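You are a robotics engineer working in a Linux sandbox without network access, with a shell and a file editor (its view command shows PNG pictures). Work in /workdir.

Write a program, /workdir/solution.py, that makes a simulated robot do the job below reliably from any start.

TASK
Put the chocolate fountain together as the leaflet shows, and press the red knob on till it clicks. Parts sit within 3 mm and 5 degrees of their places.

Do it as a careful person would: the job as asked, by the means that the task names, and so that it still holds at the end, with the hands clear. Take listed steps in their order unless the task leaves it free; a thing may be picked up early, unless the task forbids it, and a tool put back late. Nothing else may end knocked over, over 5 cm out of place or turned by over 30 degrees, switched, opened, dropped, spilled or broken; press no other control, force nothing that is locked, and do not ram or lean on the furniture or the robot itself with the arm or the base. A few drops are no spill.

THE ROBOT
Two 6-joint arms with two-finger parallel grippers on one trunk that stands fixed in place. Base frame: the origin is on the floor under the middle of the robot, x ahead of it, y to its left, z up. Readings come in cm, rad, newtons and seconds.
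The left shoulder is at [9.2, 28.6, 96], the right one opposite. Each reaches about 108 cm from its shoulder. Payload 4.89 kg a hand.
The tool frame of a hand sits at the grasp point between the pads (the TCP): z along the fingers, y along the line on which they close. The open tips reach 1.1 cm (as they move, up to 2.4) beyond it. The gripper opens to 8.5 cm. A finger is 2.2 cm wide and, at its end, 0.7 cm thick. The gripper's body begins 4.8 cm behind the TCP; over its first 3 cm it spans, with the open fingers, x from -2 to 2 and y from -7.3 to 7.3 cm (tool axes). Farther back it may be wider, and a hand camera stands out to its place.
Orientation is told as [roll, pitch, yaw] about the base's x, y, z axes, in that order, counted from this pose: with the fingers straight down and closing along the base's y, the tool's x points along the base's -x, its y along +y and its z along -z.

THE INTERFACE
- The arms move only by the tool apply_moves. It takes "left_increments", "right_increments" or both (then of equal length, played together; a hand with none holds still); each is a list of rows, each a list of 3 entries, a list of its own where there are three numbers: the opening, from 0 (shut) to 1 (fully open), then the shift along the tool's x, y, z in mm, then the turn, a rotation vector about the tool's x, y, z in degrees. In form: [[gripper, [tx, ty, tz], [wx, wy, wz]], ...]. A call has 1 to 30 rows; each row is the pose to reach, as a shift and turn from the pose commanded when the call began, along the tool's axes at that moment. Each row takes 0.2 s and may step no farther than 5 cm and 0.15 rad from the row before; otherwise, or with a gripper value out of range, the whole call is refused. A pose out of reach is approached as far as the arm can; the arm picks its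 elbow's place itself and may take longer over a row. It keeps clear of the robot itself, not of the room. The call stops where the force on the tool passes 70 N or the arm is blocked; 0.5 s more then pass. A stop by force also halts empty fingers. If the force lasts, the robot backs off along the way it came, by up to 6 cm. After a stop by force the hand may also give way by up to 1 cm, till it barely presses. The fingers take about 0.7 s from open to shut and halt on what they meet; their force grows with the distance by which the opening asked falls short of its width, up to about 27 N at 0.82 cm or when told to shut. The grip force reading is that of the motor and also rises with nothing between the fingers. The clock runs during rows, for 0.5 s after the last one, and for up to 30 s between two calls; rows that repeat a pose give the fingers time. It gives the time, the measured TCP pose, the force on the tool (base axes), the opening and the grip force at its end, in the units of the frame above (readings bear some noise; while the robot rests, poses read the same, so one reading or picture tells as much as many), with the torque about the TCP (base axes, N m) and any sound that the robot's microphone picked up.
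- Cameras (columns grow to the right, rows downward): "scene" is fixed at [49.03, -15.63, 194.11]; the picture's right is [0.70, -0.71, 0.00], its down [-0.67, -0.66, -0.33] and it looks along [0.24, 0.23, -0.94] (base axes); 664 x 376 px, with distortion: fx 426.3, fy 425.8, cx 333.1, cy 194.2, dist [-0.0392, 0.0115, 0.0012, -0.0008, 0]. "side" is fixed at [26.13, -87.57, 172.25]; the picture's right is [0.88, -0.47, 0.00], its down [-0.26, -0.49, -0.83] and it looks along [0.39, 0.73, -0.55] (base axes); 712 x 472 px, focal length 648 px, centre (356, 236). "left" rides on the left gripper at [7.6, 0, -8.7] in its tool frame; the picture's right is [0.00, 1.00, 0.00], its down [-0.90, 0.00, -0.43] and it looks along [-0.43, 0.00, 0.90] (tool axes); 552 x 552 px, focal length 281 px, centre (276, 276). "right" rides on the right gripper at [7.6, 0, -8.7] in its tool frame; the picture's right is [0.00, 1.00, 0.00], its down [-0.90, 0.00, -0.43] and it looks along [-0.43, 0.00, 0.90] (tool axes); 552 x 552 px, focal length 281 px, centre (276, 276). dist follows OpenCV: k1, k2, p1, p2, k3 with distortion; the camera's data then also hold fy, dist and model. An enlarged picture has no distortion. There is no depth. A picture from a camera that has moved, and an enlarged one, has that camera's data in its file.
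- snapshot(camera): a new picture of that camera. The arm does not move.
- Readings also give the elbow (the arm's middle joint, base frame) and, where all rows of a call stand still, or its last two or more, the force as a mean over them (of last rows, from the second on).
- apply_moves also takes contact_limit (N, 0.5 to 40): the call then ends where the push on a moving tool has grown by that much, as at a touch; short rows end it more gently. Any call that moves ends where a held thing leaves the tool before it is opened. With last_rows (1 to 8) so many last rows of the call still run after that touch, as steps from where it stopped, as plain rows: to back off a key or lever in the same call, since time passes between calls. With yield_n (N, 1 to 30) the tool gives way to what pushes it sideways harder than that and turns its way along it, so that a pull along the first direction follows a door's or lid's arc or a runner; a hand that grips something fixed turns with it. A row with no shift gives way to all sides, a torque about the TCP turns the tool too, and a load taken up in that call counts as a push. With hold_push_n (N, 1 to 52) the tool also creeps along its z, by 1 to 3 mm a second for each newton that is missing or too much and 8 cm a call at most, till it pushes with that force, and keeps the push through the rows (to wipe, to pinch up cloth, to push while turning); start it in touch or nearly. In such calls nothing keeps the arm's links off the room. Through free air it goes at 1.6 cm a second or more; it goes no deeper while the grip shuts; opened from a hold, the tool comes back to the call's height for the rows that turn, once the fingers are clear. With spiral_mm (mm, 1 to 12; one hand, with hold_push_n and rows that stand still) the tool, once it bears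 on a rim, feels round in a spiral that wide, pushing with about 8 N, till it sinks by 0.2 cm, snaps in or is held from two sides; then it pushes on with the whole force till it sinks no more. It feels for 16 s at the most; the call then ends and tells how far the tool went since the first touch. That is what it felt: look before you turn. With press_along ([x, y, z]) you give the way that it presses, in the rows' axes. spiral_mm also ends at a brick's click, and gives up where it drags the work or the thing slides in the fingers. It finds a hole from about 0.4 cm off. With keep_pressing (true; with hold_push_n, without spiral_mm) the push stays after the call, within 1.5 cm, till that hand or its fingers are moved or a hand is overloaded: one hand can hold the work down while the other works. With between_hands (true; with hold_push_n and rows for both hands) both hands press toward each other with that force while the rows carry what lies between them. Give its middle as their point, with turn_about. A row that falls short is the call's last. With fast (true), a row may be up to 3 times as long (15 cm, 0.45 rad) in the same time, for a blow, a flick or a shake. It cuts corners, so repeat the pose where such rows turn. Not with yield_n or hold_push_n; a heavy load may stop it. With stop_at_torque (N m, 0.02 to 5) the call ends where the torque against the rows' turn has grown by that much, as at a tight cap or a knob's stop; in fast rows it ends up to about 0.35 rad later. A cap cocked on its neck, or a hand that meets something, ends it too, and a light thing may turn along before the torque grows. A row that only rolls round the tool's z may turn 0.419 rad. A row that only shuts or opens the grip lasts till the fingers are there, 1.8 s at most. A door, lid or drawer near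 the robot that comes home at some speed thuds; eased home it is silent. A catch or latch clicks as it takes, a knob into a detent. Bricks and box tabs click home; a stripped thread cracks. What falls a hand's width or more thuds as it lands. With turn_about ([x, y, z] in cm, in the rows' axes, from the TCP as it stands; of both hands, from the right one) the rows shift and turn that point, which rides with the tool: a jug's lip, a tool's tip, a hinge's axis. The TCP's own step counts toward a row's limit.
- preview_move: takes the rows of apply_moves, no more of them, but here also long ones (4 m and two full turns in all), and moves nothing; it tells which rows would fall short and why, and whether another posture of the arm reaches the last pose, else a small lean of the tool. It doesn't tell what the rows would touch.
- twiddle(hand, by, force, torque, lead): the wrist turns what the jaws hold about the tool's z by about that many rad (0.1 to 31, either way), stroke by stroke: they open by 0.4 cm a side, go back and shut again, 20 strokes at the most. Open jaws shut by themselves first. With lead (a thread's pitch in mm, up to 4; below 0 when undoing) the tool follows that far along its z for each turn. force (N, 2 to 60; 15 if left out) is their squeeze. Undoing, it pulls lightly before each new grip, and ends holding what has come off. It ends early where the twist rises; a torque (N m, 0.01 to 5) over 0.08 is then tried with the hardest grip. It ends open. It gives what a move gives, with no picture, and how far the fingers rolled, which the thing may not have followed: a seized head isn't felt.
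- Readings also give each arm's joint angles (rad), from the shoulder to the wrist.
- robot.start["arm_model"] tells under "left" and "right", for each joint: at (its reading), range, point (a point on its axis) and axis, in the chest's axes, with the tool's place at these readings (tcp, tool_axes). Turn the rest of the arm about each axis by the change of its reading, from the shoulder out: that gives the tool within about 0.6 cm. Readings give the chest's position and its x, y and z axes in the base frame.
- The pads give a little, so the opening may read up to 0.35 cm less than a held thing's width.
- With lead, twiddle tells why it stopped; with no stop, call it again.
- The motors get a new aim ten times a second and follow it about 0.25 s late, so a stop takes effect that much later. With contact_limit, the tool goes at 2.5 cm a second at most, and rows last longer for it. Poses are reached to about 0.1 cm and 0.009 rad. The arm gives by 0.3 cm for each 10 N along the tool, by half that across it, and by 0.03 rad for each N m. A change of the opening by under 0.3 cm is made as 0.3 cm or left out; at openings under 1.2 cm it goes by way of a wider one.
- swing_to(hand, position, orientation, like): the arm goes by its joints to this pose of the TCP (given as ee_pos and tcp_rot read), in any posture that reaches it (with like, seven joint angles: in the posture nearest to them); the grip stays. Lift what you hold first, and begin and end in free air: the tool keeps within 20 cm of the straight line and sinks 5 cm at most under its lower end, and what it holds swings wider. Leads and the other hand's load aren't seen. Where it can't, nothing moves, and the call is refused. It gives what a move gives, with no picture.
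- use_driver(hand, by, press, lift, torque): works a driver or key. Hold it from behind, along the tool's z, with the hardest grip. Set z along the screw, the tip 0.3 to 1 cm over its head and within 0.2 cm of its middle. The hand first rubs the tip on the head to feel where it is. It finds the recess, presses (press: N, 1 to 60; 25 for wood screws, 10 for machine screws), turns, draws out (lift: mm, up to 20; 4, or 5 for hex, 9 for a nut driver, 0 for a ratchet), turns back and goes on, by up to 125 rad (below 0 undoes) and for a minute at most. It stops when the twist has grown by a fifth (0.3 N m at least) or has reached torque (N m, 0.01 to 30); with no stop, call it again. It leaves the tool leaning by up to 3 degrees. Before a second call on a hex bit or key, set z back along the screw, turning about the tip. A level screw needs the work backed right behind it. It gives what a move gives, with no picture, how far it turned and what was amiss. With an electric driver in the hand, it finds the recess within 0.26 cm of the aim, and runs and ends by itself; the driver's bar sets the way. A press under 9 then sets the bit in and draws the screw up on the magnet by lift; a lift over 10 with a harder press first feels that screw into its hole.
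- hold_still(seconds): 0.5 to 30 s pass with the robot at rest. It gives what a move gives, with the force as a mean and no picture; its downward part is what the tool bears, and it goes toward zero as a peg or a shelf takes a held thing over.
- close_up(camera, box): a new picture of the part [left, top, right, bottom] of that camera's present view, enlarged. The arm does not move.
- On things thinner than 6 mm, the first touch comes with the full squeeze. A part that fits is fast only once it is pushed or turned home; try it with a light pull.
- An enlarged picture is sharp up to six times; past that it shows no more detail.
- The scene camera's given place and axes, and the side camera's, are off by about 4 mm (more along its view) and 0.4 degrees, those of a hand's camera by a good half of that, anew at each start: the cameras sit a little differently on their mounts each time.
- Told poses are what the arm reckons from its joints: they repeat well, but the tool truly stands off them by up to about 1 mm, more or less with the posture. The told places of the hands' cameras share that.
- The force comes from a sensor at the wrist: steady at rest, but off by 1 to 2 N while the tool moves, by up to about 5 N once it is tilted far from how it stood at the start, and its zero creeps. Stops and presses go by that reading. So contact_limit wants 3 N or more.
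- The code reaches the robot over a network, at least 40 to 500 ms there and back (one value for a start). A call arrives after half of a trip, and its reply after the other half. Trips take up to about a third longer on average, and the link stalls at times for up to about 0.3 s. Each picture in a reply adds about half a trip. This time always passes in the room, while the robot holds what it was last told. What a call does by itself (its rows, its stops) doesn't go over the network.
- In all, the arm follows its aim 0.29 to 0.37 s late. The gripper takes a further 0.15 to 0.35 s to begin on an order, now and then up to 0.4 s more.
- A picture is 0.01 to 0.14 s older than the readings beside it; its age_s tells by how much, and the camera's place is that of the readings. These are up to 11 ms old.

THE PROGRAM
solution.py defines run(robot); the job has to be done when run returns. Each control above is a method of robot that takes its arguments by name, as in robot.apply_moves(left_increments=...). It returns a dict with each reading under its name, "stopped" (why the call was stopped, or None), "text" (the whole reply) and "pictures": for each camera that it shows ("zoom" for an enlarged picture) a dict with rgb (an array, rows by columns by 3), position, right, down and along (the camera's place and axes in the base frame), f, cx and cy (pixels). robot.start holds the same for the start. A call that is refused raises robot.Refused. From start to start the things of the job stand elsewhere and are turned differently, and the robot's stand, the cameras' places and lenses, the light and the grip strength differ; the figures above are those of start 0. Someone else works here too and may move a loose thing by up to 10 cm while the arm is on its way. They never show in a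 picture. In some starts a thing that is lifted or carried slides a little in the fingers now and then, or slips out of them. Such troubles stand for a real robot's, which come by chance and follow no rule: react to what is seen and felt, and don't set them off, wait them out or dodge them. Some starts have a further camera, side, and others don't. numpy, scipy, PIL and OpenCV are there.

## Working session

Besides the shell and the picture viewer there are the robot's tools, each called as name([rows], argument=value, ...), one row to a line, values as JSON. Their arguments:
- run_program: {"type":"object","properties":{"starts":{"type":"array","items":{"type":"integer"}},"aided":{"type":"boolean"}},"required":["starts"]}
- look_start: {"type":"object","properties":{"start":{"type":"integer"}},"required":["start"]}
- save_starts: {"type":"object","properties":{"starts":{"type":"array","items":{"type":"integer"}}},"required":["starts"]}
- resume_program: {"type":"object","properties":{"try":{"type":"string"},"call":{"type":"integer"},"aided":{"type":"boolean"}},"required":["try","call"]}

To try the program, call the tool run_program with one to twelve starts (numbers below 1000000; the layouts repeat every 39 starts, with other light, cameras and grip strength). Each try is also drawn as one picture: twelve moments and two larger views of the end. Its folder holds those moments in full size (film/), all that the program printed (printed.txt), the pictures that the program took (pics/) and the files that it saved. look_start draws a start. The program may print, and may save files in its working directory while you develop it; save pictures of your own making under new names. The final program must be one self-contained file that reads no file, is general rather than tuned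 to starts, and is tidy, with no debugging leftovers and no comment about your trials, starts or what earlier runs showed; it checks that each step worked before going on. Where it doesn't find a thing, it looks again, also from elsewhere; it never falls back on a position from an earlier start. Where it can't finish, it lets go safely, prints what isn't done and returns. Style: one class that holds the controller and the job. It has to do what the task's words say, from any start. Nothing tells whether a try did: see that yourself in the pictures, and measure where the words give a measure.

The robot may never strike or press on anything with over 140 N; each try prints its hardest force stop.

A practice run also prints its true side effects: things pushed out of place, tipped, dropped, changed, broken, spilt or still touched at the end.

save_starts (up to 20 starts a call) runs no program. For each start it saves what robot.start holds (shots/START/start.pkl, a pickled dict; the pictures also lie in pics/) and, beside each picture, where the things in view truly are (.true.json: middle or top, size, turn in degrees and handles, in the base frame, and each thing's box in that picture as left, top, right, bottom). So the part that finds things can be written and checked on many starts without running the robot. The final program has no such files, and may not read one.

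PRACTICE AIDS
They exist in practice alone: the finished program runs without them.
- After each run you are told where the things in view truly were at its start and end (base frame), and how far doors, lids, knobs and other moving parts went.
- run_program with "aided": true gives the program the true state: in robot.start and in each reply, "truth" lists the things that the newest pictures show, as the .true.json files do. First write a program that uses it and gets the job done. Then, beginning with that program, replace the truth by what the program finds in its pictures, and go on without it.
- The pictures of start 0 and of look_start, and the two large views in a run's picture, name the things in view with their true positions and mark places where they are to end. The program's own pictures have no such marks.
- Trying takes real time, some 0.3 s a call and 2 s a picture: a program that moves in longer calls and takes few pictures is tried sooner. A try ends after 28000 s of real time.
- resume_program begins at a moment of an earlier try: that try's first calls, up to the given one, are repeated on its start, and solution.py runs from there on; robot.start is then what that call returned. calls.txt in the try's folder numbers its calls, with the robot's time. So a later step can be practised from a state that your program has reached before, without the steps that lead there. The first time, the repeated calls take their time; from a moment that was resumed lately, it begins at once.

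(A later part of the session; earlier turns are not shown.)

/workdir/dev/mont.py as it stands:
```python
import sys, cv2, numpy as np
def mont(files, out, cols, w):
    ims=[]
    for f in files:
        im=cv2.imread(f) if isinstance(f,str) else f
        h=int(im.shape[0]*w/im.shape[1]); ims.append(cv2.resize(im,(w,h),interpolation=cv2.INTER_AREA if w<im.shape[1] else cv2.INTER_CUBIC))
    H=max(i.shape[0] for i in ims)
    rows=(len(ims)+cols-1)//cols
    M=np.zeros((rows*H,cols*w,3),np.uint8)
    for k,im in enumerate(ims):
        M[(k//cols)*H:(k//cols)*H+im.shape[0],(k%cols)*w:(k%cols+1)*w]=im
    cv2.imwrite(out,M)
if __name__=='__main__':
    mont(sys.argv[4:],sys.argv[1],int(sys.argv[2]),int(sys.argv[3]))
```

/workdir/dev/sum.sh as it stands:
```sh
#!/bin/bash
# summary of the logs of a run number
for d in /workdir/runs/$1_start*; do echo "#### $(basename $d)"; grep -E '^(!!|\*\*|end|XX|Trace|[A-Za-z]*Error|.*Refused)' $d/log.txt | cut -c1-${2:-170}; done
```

run_program(starts=[14,1,2,6,8,9,10], aided=true)

```text
start 14: the program ran to its end; ended at 531 s after 207 calls; force stops 0; side effects: none; picture: runs/017_start14/film.png
truly, at the start (base frame, cm): fountain base middle [70.2, 8.0, 95.7], turned -90.0 degrees; chocolate basin middle [72.1, 35.5, 92.8], turned 4.0 degrees; white auger middle [82.0, 21.5, 99.2], turned -90.0 degrees; fountain tower middle [67.7, 23.0, 97.9], turned -91.0 degrees; large tier middle [77.5, -27.3, 92.9], turned -176.0 degrees; medium tier middle [61.8, -8.4, 92.9], turned 62.0 degrees; small tier middle [80.5, -8.0, 92.9], turned -90.0 degrees; crown cup middle [55.9, -21.4, 92.1], turned 38.0 degrees; red auger knob middle [55.9, 33.1, 91.0], turned -94.0 degrees; pastry board middle [72.5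, 8.0, 91.7], turned -90.0 degrees
truly, at the end (base frame, cm): fountain base middle [70.2, 8.0, 95.7], turned -90.0 degrees; chocolate basin middle [70.5, 8.1, 98.0], turned -11.0 degrees; white auger middle [70.5, 8.0, 105.4], turned -60.0 degrees; fountain tower middle [70.5, 8.0, 103.5], turned 14.0 degrees; large tier middle [70.5, 8.0, 101.3], turned 154.0 degrees; medium tier middle [70.5, 8.0, 104.3], turned 1.0 degrees; small tier middle [70.5, 8.0, 107.1], turned -75.0 degrees; crown cup middle [70.5, 8.0, 110.4], turned -56.0 degrees; red auger knob middle [70.5, 8.0, 113.3], turned -5.0 degrees
truly, parts that move: kitchen scale tare button slides from 0 (shut) to 2 (open) mm: -0 at the start, -0 to -0 on the way, -0 at the end; top baking drawer slides from 0 (shut) to 380 (open) mm: 0 at the start, 0 to 0 on the way, 0 at the end; hob power key slides from 0 (shut) to 2 (open) mm: -0 at the start, -0 to -0 on the way, -0 at the end; hob plus key slides from 0 (shut) to 2 (open) mm: -0 at the start, -0 to -0 on the way, -0 at the end; second baking drawer slides from 0 (shut) to 380 (open) mm: 0 at the start, 0 to 0 on the way, 0 at the end; dial turns from 0 (shut) to 355 (open) degrees: 0 at the start, 0 to 0 on the way, 0 at the end

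start 1: the program ran to its end; ended at 454 s after 214 calls; force stops 0; side effects: none; picture: runs/017_start1/film.png
truly, at the start (base frame, cm): fountain base middle [75.2, 13.0, 95.7], turned -90.0 degrees; chocolate basin middle [81.0, 40.0, 92.8], turned -90.0 degrees; white auger middle [87.0, 26.5, 99.2], turned -90.0 degrees; fountain tower middle [66.0, 25.0, 97.9], turned -58.0 degrees; large tier middle [83.5, -16.0, 92.9], turned -90.0 degrees; medium tier middle [70.0, -2.0, 92.9], turned -90.0 degrees; small tier middle [84.8, -1.6, 92.9], turned -147.0 degrees; crown cup middle [67.9, -17.4, 92.6], turned -23.0 degrees; red auger knob middle [64.4, 46.7, 92.4], turned -123.0 degrees
truly, at the end (base frame, cm): fountain base middle [75.2, 13.0, 95.7], turned -90.0 degrees; chocolate basin middle [75.6, 13.0, 98.0], turned 150.0 degrees; white auger middle [75.5, 13.0, 105.4], turned -60.0 degrees; fountain tower middle [75.6, 13.0, 103.5], turned -28.0 degrees; large tier middle [75.7, 12.9, 101.3], turned -75.0 degrees; medium tier middle [75.7, 13.0, 104.3], turned -75.0 degrees; small tier middle [75.7, 12.9, 107.1], turned -131.0 degrees; crown cup middle [75.6, 12.9, 110.4], turned -39.0 degrees; red auger knob middle [75.5, 13.0, 113.3], turned 116.0 degrees
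truly, parts that move: kitchen scale tare button slides from 0 (shut) to 2 (open) mm: -0 at the start, -0 to -0 on the way, -0 at the end; top baking drawer slides from 0 (shut) to 380 (open) mm: 0 at the start, 0 to 0 on the way, 0 at the end; hob power key slides from 0 (shut) to 2 (open) mm: -0 at the start, -0 to -0 on the way, -0 at the end; hob minus key slides from 0 (shut) to 2 (open) mm: -0 at the start, -0 to -0 on the way, -0 at the end; second baking drawer slides from 0 (shut) to 380 (open) mm: 0 at the start, 0 to 0 on the way, 0 at the end; dial turns from 0 (shut) to 355 (open) degrees: 0 at the start, 0 to 0 on the way, 0 at the end

start 2: the program ran to its end; ended at 490 s after 201 calls; force stops 0; side effects: none; picture: runs/017_start2/film.png
truly, at the start (base frame, cm): fountain base middle [65.2, -2.0, 95.7], turned -90.0 degrees; chocolate basin middle [70.5, 26.9, 92.8], turned 81.0 degrees; white auger middle [77.0, 11.5, 99.2], turned -90.0 degrees; fountain tower middle [80.0, -1.1, 97.9], turned 113.0 degrees; large tier middle [72.8, -30.2, 92.9], turned 96.0 degrees; medium tier middle [55.1, -16.4, 92.9], turned 171.0 degrees; small tier middle [75.1, -15.4, 92.9], turned -8.0 degrees; crown cup middle [55.2, -33.1, 92.6], turned -132.0 degrees; red auger knob middle [56.5, 28.6, 92.4], turned -141.0 degrees; pastry board middle [67.5, -2.0, 91.7], turned -90.0 degrees
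truly, at the end (base frame, cm): fountain base middle [65.2, -2.0, 95.7], turned -90.0 degrees; chocolate basin middle [65.5, -2.0, 98.0], turned -86.0 degrees; white auger middle [65.5, -2.0, 105.4], turned -120.0 degrees; fountain tower middle [65.5, -2.0, 103.5], turned 140.0 degrees; large tier middle [65.5, -1.9, 101.3], turned 109.0 degrees; medium tier middle [65.5, -1.9, 104.3], turned 156.0 degrees; small tier middle [65.5, -2.0, 107.1], turned 7.0 degrees; crown cup middle [65.5, -2.0, 110.4], turned -102.0 degrees; red auger knob middle [65.5, -2.0, 113.3], turned 71.0 degrees
truly, parts that move: kitchen scale tare button slides from 0 (shut) to 2 (open) mm: -0 at the start, -0 to -0 on the way, -0 at the end; top baking drawer slides from 0 (shut) to 380 (open) mm: 0 at the start, 0 to 0 on the way, 0 at the end; hob power key slides from 0 (shut) to 2 (open) mm: -0 at the start, -0 to -0 on the way, -0 at the end; hob plus key slides from 0 (shut) to 2 (open) mm: -0 at the start, -0 to -0 on the way, -0 at the end; dial turns from 0 (shut) to 355 (open) degrees: 0 at the start, 0 to 0 on the way, 0 at the end; second baking drawer slides from 0 (shut) to 380 (open) mm: 0 at the start, 0 to 0 on the way, 0 at the end

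start 6: the program ran to its end; ended at 484 s after 206 calls; force stops 0; side effects: none; picture: runs/017_start6/film.png
truly, at the start (base frame, cm): fountain base middle [53.3, 0.4, 95.7], turned -88.0 degrees; chocolate basin middle [66.0, 25.0, 92.8], turned -90.0 degrees; white auger middle [72.0, 11.5, 99.2], turned -90.0 degrees; fountain tower middle [51.6, 16.4, 97.9], turned 28.0 degrees; large tier middle [64.5, -41.3, 92.9], turned -157.0 degrees; medium tier middle [50.4, -15.3, 92.9], turned -169.0 degrees; small tier middle [68.5, 0.2, 92.9], turned 125.0 degrees; crown cup middle [49.1, -28.9, 92.6], turned 120.0 degrees; red auger knob middle [49.5, 29.5, 92.4], turned 78.0 degrees; pastry board middle [62.5, -2.0, 91.7], turned -90.0 degrees
truly, at the end (base frame, cm): fountain base middle [53.3, 0.4, 95.7], turned -88.0 degrees; chocolate basin middle [53.6, 0.4, 98.0], turned 105.0 degrees; white auger middle [53.6, 0.4, 105.4], turned -76.0 degrees; fountain tower middle [53.6, 0.4, 103.5], turned 102.0 degrees; large tier middle [53.6, 0.4, 101.3], turned -126.0 degrees; medium tier middle [53.6, 0.4, 104.3], turned 146.0 degrees; small tier middle [53.6, 0.4, 107.1], turned 169.0 degrees; crown cup middle [53.7, 0.4, 110.4], turned 120.0 degrees; red auger knob middle [53.6, 0.4, 113.3], turned -59.0 degrees
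truly, parts that move: kitchen scale tare button slides from 0 (shut) to 2 (open) mm: -0 at the start, -0 to -0 on the way, -0 at the end; top baking drawer slides from 0 (shut) to 380 (open) mm: 0 at the start, 0 to 0 on the way, 0 at the end; hob power key slides from 0 (shut) to 2 (open) mm: -0 at the start, -0 to -0 on the way, -0 at the end; hob plus key slides from 0 (shut) to 2 (open) mm: -0 at the start, -0 to -0 on the way, -0 at the end; dial turns from 0 (shut) to 355 (open) degrees: 0 at the start, 0 to 0 on the way, 0 at the end; second baking drawer slides from 0 (shut) to 380 (open) mm: 0 at the start, 0 to 0 on the way, 0 at the end

start 8: the program ran to its end; ended at 501 s after 218 calls; force stops 0; side effects: none; picture: runs/017_start8/film.png
truly, at the start (base frame, cm): fountain base middle [69.2, 7.7, 95.7], turned 159.0 degrees; chocolate basin middle [73.9, 34.5, 92.8], turned -96.0 degrees; white auger middle [82.0, 16.5, 99.2], turned -90.0 degrees; fountain tower middle [82.6, 3.0, 97.9], turned -178.0 degrees; large tier middle [78.5, -26.0, 92.9], turned -90.0 degrees; medium tier middle [65.0, -12.0, 92.9], turned -90.0 degrees; small tier middle [79.3, -11.8, 92.9], turned 77.0 degrees; crown cup middle [59.2, -27.4, 92.6], turned 34.0 degrees; red auger knob middle [60.9, 37.4, 92.4], turned 66.0 degrees; pastry board middle [72.5, 3.0, 91.7], turned -90.0 degrees
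truly, at the end (base frame, cm): fountain base middle [69.2, 7.7, 95.7], turned 159.0 degrees; chocolate basin middle [69.2, 7.4, 98.0], turned -159.0 degrees; white auger middle [69.1, 7.4, 105.4], turned -60.0 degrees; fountain tower middle [69.2, 7.5, 103.5], turned -136.0 degrees; large tier middle [69.2, 7.5, 101.3], turned -120.0 degrees; medium tier middle [69.1, 7.4, 104.3], turned -135.0 degrees; small tier middle [69.1, 7.5, 107.1], turned 91.0 degrees; crown cup middle [69.2, 7.5, 110.4], turned 38.0 degrees; red auger knob middle [69.1, 7.4, 113.3], turned -25.0 degrees
truly, parts that move: kitchen scale tare button slides from 0 (shut) to 2 (open) mm: -0 at the start, -0 to -0 on the way, -0 at the end; top baking drawer slides from 0 (shut) to 380 (open) mm: 0 at the start, 0 to 0 on the way, 0 at the end; hob power key slides from 0 (shut) to 2 (open) mm: -0 at the start, -0 to -0 on the way, -0 at the end; hob plus key slides from 0 (shut) to 2 (open) mm: -0 at the start, -0 to -0 on the way, -0 at the end; hob minus key slides from 0 (shut) to 2 (open) mm: -0 at the start, -0 to -0 on the way, -0 at the end; dial turns from 0 (shut) to 355 (open) degrees: 0 at the start, 0 to 0 on the way, 0 at the end; second baking drawer slides from 0 (shut) to 380 (open) mm: 0 at the start, 0 to 0 on the way, 0 at the end

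start 9: the program ran to its end; ended at 465 s after 207 calls; force stops 0; side effects: none; picture: runs/017_start9/film.png
truly, at the start (base frame, cm): fountain base middle [83.0, -2.3, 95.7], turned 101.0 degrees; chocolate basin middle [81.0, 25.0, 92.8], turned -90.0 degrees; white auger middle [87.0, 11.5, 99.2], turned -90.0 degrees; fountain tower middle [66.5, 11.8, 97.9], turned -7.0 degrees; large tier middle [83.5, -31.0, 92.9], turned -90.0 degrees; medium tier middle [66.3, 0.9, 92.9], turned -102.0 degrees; small tier middle [85.5, -18.0, 92.9], turned -90.0 degrees; crown cup middle [65.8, -38.4, 92.6], turned 62.0 degrees; red auger knob middle [65.7, 27.9, 92.4], turned 31.0 degrees
truly, at the end (base frame, cm): fountain base middle [83.0, -2.4, 95.7], turned 100.0 degrees; chocolate basin middle [82.8, -2.4, 98.0], turned -120.0 degrees; white auger middle [82.7, -2.4, 105.4], turned -90.0 degrees; fountain tower middle [82.8, -2.4, 103.5], turned -22.0 degrees; large tier middle [82.8, -2.4, 101.3], turned -75.0 degrees; medium tier middle [82.8, -2.4, 104.3], turned -117.0 degrees; small tier middle [82.8, -2.4, 107.1], turned -90.0 degrees; crown cup middle [82.8, -2.3, 110.4], turned 16.0 degrees; red auger knob middle [82.7, -2.4, 113.3], turned -14.0 degrees
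truly, parts that move: kitchen scale tare button slides from 0 (shut) to 2 (open) mm: -0 at the start, -0 to -0 on the way, -0 at the end; top baking drawer slides from 0 (shut) to 380 (open) mm: 0 at the start, 0 to 0 on the way, 0 at the end; hob power key slides from 0 (shut) to 2 (open) mm: -0 at the start, -0 to -0 on the way, -0 at the end; hob plus key slides from 0 (shut) to 2 (open) mm: -0 at the start, -0 to -0 on the way, -0 at the end; dial turns from 0 (shut) to 355 (open) degrees: 0 at the start, 0 to 0 on the way, 0 at the end; second baking drawer slides from 0 (shut) to 380 (open) mm: 0 at the start, 0 to 0 on the way, 0 at the end

start 10: the program ran to its end; ended at 512 s after 214 calls; force stops 0; side effects: none; picture: runs/017_start10/film.png
truly, at the start (base frame, cm): fountain base middle [65.2, 13.0, 95.7], turned -90.0 degrees; chocolate basin middle [68.6, 46.4, 92.8], turned 36.0 degrees; white auger middle [77.0, 26.5, 99.2], turned -90.0 degrees; fountain tower middle [66.7, 26.2, 97.9], turned -102.0 degrees; large tier middle [73.5, -16.0, 92.9], turned -90.0 degrees; medium tier middle [60.0, -2.0, 92.9], turned -90.0 degrees; small tier middle [71.6, -2.4, 92.9], turned -66.0 degrees; crown cup middle [56.6, -12.5, 92.6], turned 86.0 degrees; red auger knob middle [53.5, 46.4, 92.4], turned -169.0 degrees; pastry board middle [67.5, 13.0, 91.7], turned -90.0 degrees
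truly, at the end (base frame, cm): fountain base middle [65.2, 13.0, 95.7], turned -90.0 degrees; chocolate basin middle [65.5, 13.0, 98.0], turned 35.0 degrees; white auger middle [65.5, 13.0, 105.4], turned -60.0 degrees; fountain tower middle [65.5, 12.9, 103.5], turned -132.0 degrees; large tier middle [65.6, 12.9, 101.3], turned -75.0 degrees; medium tier middle [65.6, 12.9, 104.3], turned -150.0 degrees; small tier middle [65.5, 13.0, 107.1], turned -51.0 degrees; crown cup middle [65.6, 12.9, 110.4], turned 41.0 degrees; red auger knob middle [65.5, 13.0, 113.3], turned 160.0 degrees
truly, parts that move: kitchen scale tare button slides from 0 (shut) to 2 (open) mm: -0 at the start, -0 to -0 on the way, -0 at the end; top baking drawer slides from 0 (shut) to 380 (open) mm: 0 at the start, 0 to 0 on the way, 0 at the end; hob power key slides from 0 (shut) to 2 (open) mm: -0 at the start, -0 to -0 on the way, -0 at the end; hob plus key slides from 0 (shut) to 2 (open) mm: -0 at the start, -0 to -0 on the way, -0 at the end; hob minus key slides from 0 (shut) to 2 (open) mm: -0 at the start, -0 to -0 on the way, -0 at the end; dial turns from 0 (shut) to 355 (open) degrees: 0 at the start, 0 to 0 on the way, 0 at the end; second baking drawer slides from 0 (shut) to 380 (open) mm: 0 at the start, 0 to 0 on the way, 0 at the end
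```

```bash
cd /workdir; dev/sum.sh 017 150; cp solution.py /tmp/sol017.py; for d in runs/01[3-7]_start*; do grep -B4 -E "^!!.*(slipped|shifted)" $d/log.txt | cut -c1-150 | sed "s|^|$(basename $d) |" | grep -vE "ways|settle|examine"; done
```

```text
#### 017_start1
end 9 True 214 t 453.6 cpu 72 MB 275
#### 017_start10
end 9 True 214 t 512.3 cpu 81 MB 275
#### 017_start14
end 9 True 207 t 531.4 cpu 138 MB 275
#### 017_start2
end 9 True 201 t 490.1 cpu 105 MB 275
#### 017_start6
end 9 True 206 t 483.7 cpu 111 MB 326
#### 017_start8
!! [96] Setback in follow: the large tier slipped out of the fingers 
end 9 True 218 t 500.9 cpu 111 MB 275
#### 017_start9
end 9 True 207 t 465.3 cpu 85 MB 275
016_start0    [142] right n8 d35.2 pos [77.26 -2.16 98.94] F [0.7 0.9 0.5] gap 4.28  
016_start0 == [142] t340 fit small tier right
016_start0    [143] right n11 d281.4 pos [ 60.62   4.69 118.82] F [0.3 1.1 0.7] gap 0.0 stopped in row 9 (right hand): the held thing left the tool; 
016_start0 !! [143] Setback in follow: the small tier slipped out of the fingers 
016_start3    [23] left n7 d33.9 pos [70.67 28.4  97.35] F [-0.3 -0.2 -1.9] gap 5.59  
016_start3 == [23] t99 fit basin left
016_start3    [24] left n27 d356.8 pos [ 70.58  28.43 113.21] F [0.  0.1 0. ] gap 3.65 stopped in row 7 (left hand): the held thing left the tool;  ['heard: thud
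016_start3 !! [24] Setback in follow: the basin slipped out of the fingers 
016_start7    [19] left n14 d69.1 pos [75.94 24.94 94.03] F [-0.2 -0.1  0.4] gap 7.72  
016_start7    [22] left n7 d33.9 pos [75.96 24.95 97.41] F [ 0.3 -0.2 -0.4] gap 4.52 stopped in row 7 (left hand): the held thing left the tool;  
016_start7 !! [22] Setback in follow: the basin slipped out of the fingers 
017_start8    [93] right n15 d70.7 pos [ 77.98 -26.51  95.24] F [-0.8  4.2  0.4] gap 7.11  
017_start8    [96] right n7 d34.9 pos [ 77.97 -26.54  98.77] F [-0.5  4.2  0. ] gap 3.38 stopped in row 7 (right hand): the held thing left the tool; 
017_start8 !! [96] Setback in follow: the large tier slipped out of the fingers 
```

run_program(starts=[11,13,15,16,17,18,19], aided=true)

```text
start 11: the program ran to its end; ended at 534 s after 205 calls; force stops 0; side effects: none; picture: runs/018_start11/film.png
truly, at the start (base frame, cm): fountain base middle [78.0, -0.1, 95.7], turned -2.0 degrees; chocolate basin middle [81.0, 25.0, 92.8], turned -90.0 degrees; white auger middle [87.0, 11.5, 99.2], turned -90.0 degrees; fountain tower middle [74.2, 12.8, 97.9], turned -5.0 degrees; large tier middle [85.8, -31.6, 92.9], turned -173.0 degrees; medium tier middle [70.0, -17.0, 92.9], turned -90.0 degrees; small tier middle [84.7, -14.8, 92.9], turned 11.0 degrees; crown cup middle [69.6, -33.4, 92.6], turned -150.0 degrees; red auger knob middle [64.6, 27.5, 92.4], turned 155.0 degrees; pastry board middle [77.5, -2.0, 91.7], turned -90.0 degrees
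truly, at the end (base frame, cm): fountain base middle [78.0, -0.1, 95.7], turned -2.0 degrees; chocolate basin middle [78.0, 0.2, 98.0], turned -45.0 degrees; white auger middle [78.0, 0.2, 105.4], turned -30.0 degrees; fountain tower middle [78.0, 0.2, 103.5], turned -20.0 degrees; large tier middle [78.0, 0.1, 101.3], turned -155.0 degrees; medium tier middle [78.0, 0.1, 104.3], turned -150.0 degrees; small tier middle [78.0, 0.2, 107.1], turned 26.0 degrees; crown cup middle [78.1, 0.2, 110.4], turned -120.0 degrees; red auger knob middle [78.0, 0.2, 113.3], turned -174.0 degrees
truly, parts that move: kitchen scale tare button slides from 0 (shut) to 2 (open) mm: -0 at the start, -0 to -0 on the way, -0 at the end; top baking drawer slides from 0 (shut) to 380 (open) mm: 0 at the start, 0 to 0 on the way, 0 at the end; hob power key slides from 0 (shut) to 2 (open) mm: -0 at the start, -0 to -0 on the way, -0 at the end; hob plus key slides from 0 (shut) to 2 (open) mm: -0 at the start, -0 to -0 on the way, -0 at the end; dial turns from 0 (shut) to 355 (open) degrees: 0 at the start, 0 to 0 on the way, 0 at the end; second baking drawer slides from 0 (shut) to 380 (open) mm: 0 at the start, 0 to 0 on the way, 0 at the end

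start 13: the program ran to its end; ended at 569 s after 221 calls; force stops 0; side effects: none; picture: runs/018_start13/film.png
truly, at the start (base frame, cm): fountain base middle [73.3, 15.7, 95.7], turned 98.0 degrees; chocolate basin middle [71.0, 40.0, 92.8], turned -90.0 degrees; white auger middle [77.0, 26.5, 99.2], turned -90.0 degrees; fountain tower middle [59.7, 20.9, 97.9], turned 139.0 degrees; large tier middle [75.7, -17.9, 92.9], turned -176.0 degrees; medium tier middle [64.1, -3.2, 92.9], turned -28.0 degrees; small tier middle [78.2, -2.0, 92.9], turned 154.0 degrees; crown cup middle [61.7, -17.7, 92.6], turned 147.0 degrees; red auger knob middle [55.7, 37.7, 92.4], turned -139.0 degrees; pastry board middle [67.5, 13.0, 91.7], turned -90.0 degrees
truly, at the end (base frame, cm): fountain base middle [73.3, 15.7, 95.7], turned 97.0 degrees; chocolate basin middle [73.0, 15.8, 98.0], turned -149.0 degrees; white auger middle [73.0, 15.7, 105.4], turned -60.0 degrees; fountain tower middle [73.0, 15.7, 103.5], turned -116.0 degrees; large tier middle [73.0, 15.7, 101.3], turned -146.0 degrees; medium tier middle [73.0, 15.7, 104.3], turned -87.0 degrees; small tier middle [73.0, 15.7, 107.1], turned 169.0 degrees; crown cup middle [73.1, 15.7, 110.4], turned 125.0 degrees; red auger knob middle [73.0, 15.7, 113.3], turned 115.0 degrees
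truly, parts that move: kitchen scale tare button slides from 0 (shut) to 2 (open) mm: -0 at the start, -0 to -0 on the way, -0 at the end; top baking drawer slides from 0 (shut) to 380 (open) mm: 0 at the start, 0 to 0 on the way, 0 at the end; hob power key slides from 0 (shut) to 2 (open) mm: -0 at the start, -0 to -0 on the way, -0 at the end; hob plus key slides from 0 (shut) to 2 (open) mm: -0 at the start, -0 to -0 on the way, -0 at the end; second baking drawer slides from 0 (shut) to 380 (open) mm: 0 at the start, 0 to 0 on the way, 0 at the end; dial turns from 0 (shut) to 355 (open) degrees: 0 at the start, 0 to 0 on the way, 0 at the end

start 15: the program ran to its end; ended at 600 s after 211 calls; force stops 0; side effects: none; picture: runs/018_start15/film.png
truly, at the start (base frame, cm): fountain base middle [62.5, 1.7, 95.7], turned -90.0 degrees; chocolate basin middle [71.0, 30.0, 92.8], turned -90.0 degrees; white auger middle [77.0, 16.5, 99.2], turned -90.0 degrees; fountain tower middle [56.8, 23.9, 97.9], turned -25.0 degrees; large tier middle [72.0, -31.4, 92.9], turned -161.0 degrees; medium tier middle [60.0, -12.0, 92.9], turned -90.0 degrees; small tier middle [76.0, -8.1, 92.9], turned 91.0 degrees; crown cup middle [52.1, -22.7, 92.6], turned -137.0 degrees; red auger knob middle [58.2, 38.3, 92.4], turned -112.0 degrees; pastry board middle [67.5, 3.0, 91.7], turned -90.0 degrees
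truly, at the end (base frame, cm): fountain base middle [62.5, 1.7, 95.7], turned -90.0 degrees; chocolate basin middle [62.8, 1.7, 98.0], turned -105.0 degrees; white auger middle [62.8, 1.7, 105.4], turned -59.0 degrees; fountain tower middle [62.8, 1.8, 103.5], turned 34.0 degrees; large tier middle [62.8, 1.8, 101.3], turned 169.0 degrees; medium tier middle [62.8, 1.8, 104.3], turned -136.0 degrees; small tier middle [62.8, 1.8, 107.1], turned 106.0 degrees; crown cup middle [62.7, 1.8, 110.4], turned -167.0 degrees; red auger knob middle [62.8, 1.7, 113.3], turned 128.0 degrees
truly, parts that move: kitchen scale tare button slides from 0 (shut) to 2 (open) mm: -0 at the start, -0 to -0 on the way, -0 at the end; top baking drawer slides from 0 (shut) to 380 (open) mm: 0 at the start, 0 to 0 on the way, 0 at the end; hob power key slides from 0 (shut) to 2 (open) mm: -0 at the start, -0 to -0 on the way, -0 at the end; hob plus key slides from 0 (shut) to 2 (open) mm: -0 at the start, -0 to -0 on the way, -0 at the end; second baking drawer slides from 0 (shut) to 380 (open) mm: 0 at the start, 0 to 0 on the way, 0 at the end; dial turns from 0 (shut) to 355 (open) degrees: 0 at the start, 0 to 0 on the way, 0 at the end

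start 16: the program ran to its end; ended at 522 s after 215 calls; force stops 0; side effects: none; picture: runs/018_start16/film.png
truly, at the start (base frame, cm): fountain base middle [75.2, -2.0, 95.7], turned -90.0 degrees; chocolate basin middle [81.0, 25.0, 92.8], turned -90.0 degrees; white auger middle [87.0, 11.5, 99.2], turned -90.0 degrees; fountain tower middle [69.3, 10.1, 97.9], turned 100.0 degrees; large tier middle [83.5, -31.0, 92.9], turned -90.0 degrees; medium tier middle [70.0, -17.0, 92.9], turned -90.0 degrees; small tier middle [85.5, -18.0, 92.9], turned -90.0 degrees; crown cup middle [70.2, -38.7, 92.6], turned 89.0 degrees; red auger knob middle [69.0, 32.4, 92.4], turned -106.0 degrees; pastry board middle [77.5, -2.0, 91.7], turned -90.0 degrees
truly, at the end (base frame, cm): fountain base middle [75.2, -2.0, 95.7], turned -90.0 degrees; chocolate basin middle [75.5, -2.0, 98.0], turned -63.0 degrees; white auger middle [75.5, -2.0, 105.4], turned -61.0 degrees; fountain tower middle [75.5, -2.0, 103.5], turned 174.0 degrees; large tier middle [75.5, -2.0, 101.3], turned -75.0 degrees; medium tier middle [75.5, -2.0, 104.3], turned -150.0 degrees; small tier middle [75.5, -2.0, 107.1], turned -90.0 degrees; crown cup middle [75.5, -2.0, 110.4], turned 146.0 degrees; red auger knob middle [75.5, -2.0, 113.3], turned -166.0 degrees
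truly, parts that move: kitchen scale tare button slides from 0 (shut) to 2 (open) mm: -0 at the start, -0 to -0 on the way, -0 at the end; top baking drawer slides from 0 (shut) to 380 (open) mm: 0 at the start, 0 to 0 on the way, 0 at the end; hob power key slides from 0 (shut) to 2 (open) mm: -0 at the start, -0 to -0 on the way, -0 at the end; hob plus key slides from 0 (shut) to 2 (open) mm: -0 at the start, -0 to -0 on the way, -0 at the end; dial turns from 0 (shut) to 355 (open) degrees: 0 at the start, 0 to 0 on the way, 0 at the end; second baking drawer slides from 0 (shut) to 380 (open) mm: 0 at the start, 0 to 0 on the way, 0 at the end

start 17: the program ran to its end; ended at 535 s after 224 calls; force stops 0; side effects: none; picture: runs/018_start17/film.png
truly, at the start (base frame, cm): fountain base middle [60.2, 8.0, 95.7], turned -90.0 degrees; chocolate basin middle [66.0, 35.0, 92.8], turned -90.0 degrees; white auger middle [72.0, 21.5, 99.2], turned -90.0 degrees; fountain tower middle [72.5, 3.2, 97.9], turned 101.0 degrees; large tier middle [68.5, -21.0, 92.9], turned -90.0 degrees; medium tier middle [51.4, -6.8, 92.9], turned 84.0 degrees; small tier middle [68.1, -7.0, 92.9], turned 115.0 degrees; crown cup middle [51.0, -18.1, 92.6], turned 141.0 degrees; red auger knob middle [51.0, 44.1, 92.4], turned -24.0 degrees; pastry board middle [62.5, 8.0, 91.7], turned -90.0 degrees; kitchen scale tare button middle [81.4, 16.5, 91.9], slid to -0.0 (shut 0.0, open 0.2)
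truly, at the end (base frame, cm): fountain base middle [60.2, 8.0, 95.7], turned -90.0 degrees; chocolate basin middle [60.5, 8.0, 98.0], turned 132.0 degrees; white auger middle [60.5, 8.0, 105.4], turned -91.0 degrees; fountain tower middle [60.5, 8.1, 103.5], turned -164.0 degrees; large tier middle [60.5, 8.0, 101.3], turned -120.0 degrees; medium tier middle [60.5, 8.0, 104.3], turned 19.0 degrees; small tier middle [60.5, 8.1, 107.1], turned 70.0 degrees; crown cup middle [60.5, 8.0, 110.4], turned 110.0 degrees; red auger knob middle [60.5, 8.0, 113.3], turned -160.0 degrees
truly, parts that move: kitchen scale tare button slides from 0 (shut) to 2 (open) mm: -0 at the start, -0 to -0 on the way, -0 at the end; top baking drawer slides from 0 (shut) to 380 (open) mm: 0 at the start, 0 to 0 on the way, 0 at the end; hob power key slides from 0 (shut) to 2 (open) mm: -0 at the start, -0 to -0 on the way, -0 at the end; hob plus key slides from 0 (shut) to 2 (open) mm: -0 at the start, -0 to -0 on the way, -0 at the end; second baking drawer slides from 0 (shut) to 380 (open) mm: 0 at the start, 0 to 0 on the way, 0 at the end; dial turns from 0 (shut) to 355 (open) degrees: 0 at the start, 0 to 0 on the way, 0 at the end; hob minus key slides from 0 (shut) to 2 (open) mm: -0 at the start, -0 to -0 on the way, -0 at the end

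start 18: the program ran to its end; ended at 541 s after 208 calls; force stops 0; side effects: none; picture: runs/018_start18/film.png
truly, at the start (base frame, cm): fountain base middle [70.1, 6.2, 95.7], turned -163.0 degrees; chocolate basin middle [76.0, 25.0, 92.8], turned -90.0 degrees; white auger middle [82.0, 11.5, 99.2], turned -90.0 degrees; fountain tower middle [84.4, 0.1, 97.9], turned 141.0 degrees; large tier middle [75.8, -33.5, 92.9], turned 16.0 degrees; medium tier middle [60.9, -16.6, 92.9], turned -84.0 degrees; small tier middle [80.5, -18.0, 92.9], turned -90.0 degrees; crown cup middle [62.9, -37.6, 92.6], turned -151.0 degrees; red auger knob middle [59.0, 29.0, 92.4], turned 45.0 degrees
truly, at the end (base frame, cm): fountain base middle [70.1, 6.1, 95.7], turned -163.0 degrees; chocolate basin middle [70.2, 5.8, 98.0], turned -120.0 degrees; white auger middle [70.2, 5.8, 105.4], turned -62.0 degrees; fountain tower middle [70.2, 5.8, 103.5], turned -174.0 degrees; large tier middle [70.2, 5.8, 101.3], turned -10.0 degrees; medium tier middle [70.1, 5.7, 104.3], turned -129.0 degrees; small tier middle [70.2, 5.7, 107.1], turned -74.0 degrees; crown cup middle [70.1, 5.8, 110.4], turned -135.0 degrees; red auger knob middle [70.2, 5.8, 113.3], turned -1.0 degrees
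truly, parts that move: kitchen scale tare button slides from 0 (shut) to 2 (open) mm: -0 at the start, -0 to -0 on the way, -0 at the end; top baking drawer slides from 0 (shut) to 380 (open) mm: 0 at the start, 0 to 0 on the way, 0 at the end; hob power key slides from 0 (shut) to 2 (open) mm: -0 at the start, -0 to -0 on the way, -0 at the end; hob plus key slides from 0 (shut) to 2 (open) mm: -0 at the start, -0 to -0 on the way, -0 at the end; second baking drawer slides from 0 (shut) to 380 (open) mm: 0 at the start, 0 to 0 on the way, 0 at the end; dial turns from 0 (shut) to 355 (open) degrees: 0 at the start, 0 to 0 on the way, 0 at the end

start 19: the program ran to its end; ended at 542 s after 207 calls; force stops 0; side effects: none; picture: runs/018_start19/film.png
truly, at the start (base frame, cm): fountain base middle [56.5, -0.6, 95.7], turned -106.0 degrees; chocolate basin middle [66.0, 25.0, 92.8], turned -90.0 degrees; white auger middle [72.0, 11.5, 99.2], turned -90.0 degrees; fountain tower middle [72.8, -5.5, 97.9], turned 85.0 degrees; large tier middle [66.2, -37.8, 92.9], turned 63.0 degrees; medium tier middle [55.0, -17.0, 92.9], turned -90.0 degrees; small tier middle [70.5, -18.0, 92.9], turned -90.0 degrees; crown cup middle [51.8, -28.9, 92.6], turned -74.0 degrees; red auger knob middle [50.8, 31.7, 92.4], turned 133.0 degrees; pastry board middle [62.5, -2.0, 91.7], turned -90.0 degrees; leaflet middle [89.5, -18.5, 103.3], turned -90.0 degrees
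truly, at the end (base frame, cm): fountain base middle [56.5, -0.6, 95.7], turned -106.0 degrees; chocolate basin middle [56.9, -0.7, 98.0], turned -90.0 degrees; white auger middle [56.8, -0.7, 105.4], turned -60.0 degrees; fountain tower middle [56.9, -0.7, 103.5], turned 97.0 degrees; large tier middle [56.9, -0.7, 101.3], turned 82.0 degrees; medium tier middle [56.9, -0.8, 104.3], turned -100.0 degrees; small tier middle [56.9, -0.7, 107.1], turned -30.0 degrees; crown cup middle [56.9, -0.7, 110.4], turned -104.0 degrees; red auger knob middle [56.8, -0.7, 113.3], turned 28.0 degrees
truly, parts that move: kitchen scale tare button slides from 0 (shut) to 2 (open) mm: -0 at the start, -0 to -0 on the way, -0 at the end; top baking drawer slides from 0 (shut) to 380 (open) mm: 0 at the start, 0 to 0 on the way, 0 at the end; hob power key slides from 0 (shut) to 2 (open) mm: -0 at the start, -0 to -0 on the way, -0 at the end; hob plus key slides from 0 (shut) to 2 (open) mm: -0 at the start, -0 to -0 on the way, -0 at the end; dial turns from 0 (shut) to 355 (open) degrees: 0 at the start, 0 to 0 on the way, 0 at the end; second baking drawer slides from 0 (shut) to 380 (open) mm: 0 at the start, 0 to 0 on the way, 0 at the end
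```

```bash
cd /workdir; dev/sum.sh 018 170; for d in runs/018_start*; do grep -B3 -E "^!!" $d/log.txt | cut -c1-170 | sed "s|^|$(basename $d) |" | grep -vE "ways|settle"; done; ls runs | tail -3
```

```text
#### 018_start11
end 9 True 205 t 533.6 cpu 150 MB 275
#### 018_start13
** [163] truth moved crown cup [61.7, -17.7, 92.6] 0 -> [65.2, -13.6, 92.6] 0
** [164] truth moved crown cup [65.2, -13.6, 92.6] 0 -> [67.0, -11.4, 92.6] 0
!! [164] Setback in examine: the crown cup isn't where it was 
** [165] truth moved crown cup [67.0, -11.4, 92.6] 0 -> [67.5, -10.8, 92.6] 0
end 9 True 221 t 569.3 cpu 160 MB 275
#### 018_start15
end 9 True 211 t 600.1 cpu 141 MB 275
#### 018_start16
end 9 True 215 t 521.6 cpu 129 MB 283
#### 018_start17
!! [26] Setback in check_fountain: the fountain isn't where it was 
end 9 True 224 t 534.5 cpu 140 MB 314
#### 018_start18
end 9 True 208 t 541.2 cpu 140 MB 275
#### 018_start19
end 9 True 207 t 541.7 cpu 135 MB 285
018_start13 ** [164] truth moved crown cup [65.2, -13.6, 92.6] 0 -> [67.0, -11.4, 92.6] 0
018_start13   examine(1) #48 crown cup m0.05 s1.00 foot [ 62.08 -16.88  91.96] lean 0.1 err [-4.92 -5.48  0.56] ttilt 0
018_start13   any_way(4) #49 crown cup m0.05 s1.00 foot [ 62.92 -17.59  93.19] lean 178.4 err [-4.07 -6.16 -0.61] ttilt 0
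018_start13 !! [164] Setback in examine: the crown cup isn't where it was 
018_start17 == [22] t72 fit basin left
018_start17   check_grip(1) #8 basin m0.85 s0.51 foot [ 56.43   8.12 102.47] lean 0.3 err [0.03 0.02 0.09] ttilt 0
018_start17   check_fountain(1) #9 base m0.65 s0.21 foot [60.66  7.96 91.14] lean 0.0 err [ 0.46 -0.04 -0.26] ttilt 0
018_start17 !! [26] Setback in check_fountain: the fountain isn't where it was 
018_start17
018_start18
018_start19
```

```bash
cd /workdir; cat dev/x2.py | cut -c1-200 | head -8; grep -h "check_fountain" runs/01[78]_start*/log.txt | awk '/ base /{print $4,$5}' | tr '\n' ' '; echo; grep -h "check_fountain" runs/01[78]_start*/log.txt | awk '/ tower /{print $4,$5}' | sort | head -5 | tr '\n' ' '; sed -n '/fit basin/,/take auger/p' runs/018_start17/log.txt | cut -c1-130 | head -16; python3 dev/mont.py /tmp/m.png 3 450 runs/018_start17/ov/009.jpg runs/018_start19/ov/009.jpg runs/018_start11/ov/009.jpg
```

```text
# tolerance experiment on one start: try each gate with deliberate offsets, then the spiral
if os.getcwd().endswith('start12'):
    _enter=FountainBuilder.enter
    def enter(self,hand,yaw,gate):
        name=self.held[hand][0]; step=STEPS[name]; inside=max(gate-.55,step['seat']+.25)
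        for off in (.15,.3) if not(name in('large tier','medium tier') and gate>17) else ():
            self.settle(hand,shifted(self.aim(hand,yaw,gate+.4),np.array([off*.7,off*.7,0])),.035,to_world(self.held[hand][1],step['bore']*UP))
            r=self.lower(hand,inside,.1,5)
m0.85 s0.68 m0.80 s0.94 m0.86 s0.83 m0.72 s0.78 m0.76 s0.95 m0.84 s0.85 m0.80 s0.75 m0.74 s0.70 m0.97 s0.86 m0.76 s0.94 m0.88 s0.93 m0.65 s0.21 m0.80 s0.55 m0.58 s0.28 m0.84 s0.83 
m0.66 s0.34 m0.66 s0.53 m0.67 s0.27 m0.68 s0.31 m0.69 s0.32 == [22] t72 fit basin left
  check_grip(1) #8 basin m0.85 s0.51 foot [ 56.43   8.12 102.47] lean 0.3 err [0.03 0.02 0.09] ttilt 0
  check_fountain(1) #9 base m0.65 s0.21 foot [60.66  7.96 91.14] lean 0.0 err [ 0.46 -0.04 -0.26] ttilt 0
!! [26] Setback in check_fountain: the fountain isn't where it was 
Setback with the basin: the fountain isn't where it was
== [26] t83 recover
  any_way(4) #10 base m0.87 s1.00 foot [60.51  8.17 91.52] lean 0.8 err [0.3  0.11 0.12] ttilt 0
  survey [62.48  7.92 91.4 ] aug [-0.1 -0.   0. ] tow [-0.1  0.1 -0. ] lar [-0.   0.2 -0. ] med [ 0.1  0.2 -0. ] sma [-0.   0.2 -0
== [32] t91 fit basin left
  check_grip(1) #11 basin m0.89 s0.54 foot [ 56.82   8.25 102.42] lean 0.3 err [0.01 0.05 0.04] ttilt 0
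  check_fountain(1) #12 base m0.80 s0.55 foot [60.4   7.98 91.53] lean 0.0 err [ 0.2  -0.02  0.13] ttilt 0
   [37] left n9 d44.5 pos [ 60.44   8.01 100.89] F [-0.2 -0.4 -0.6] gap 5.61  
  check_grip(1) #13 basin m0.86 s0.49 foot [60.42  8.02 98.19] lean 0.4 err [0.03 0.02 0.01] ttilt 0
  settle 3 [ 0.   -0.06  0.06] [0.95 0.51 5.  ]
   [42] left n9 d8.9 pos [60.43  8.   99.92] F [ 0.4 -0.9 -0.9] gap 5.61  
   [43] left n1 d1.4 pos [60.46  8.   99.72] F [-0.5 -0.4 -1.3] gap 5.61  
```

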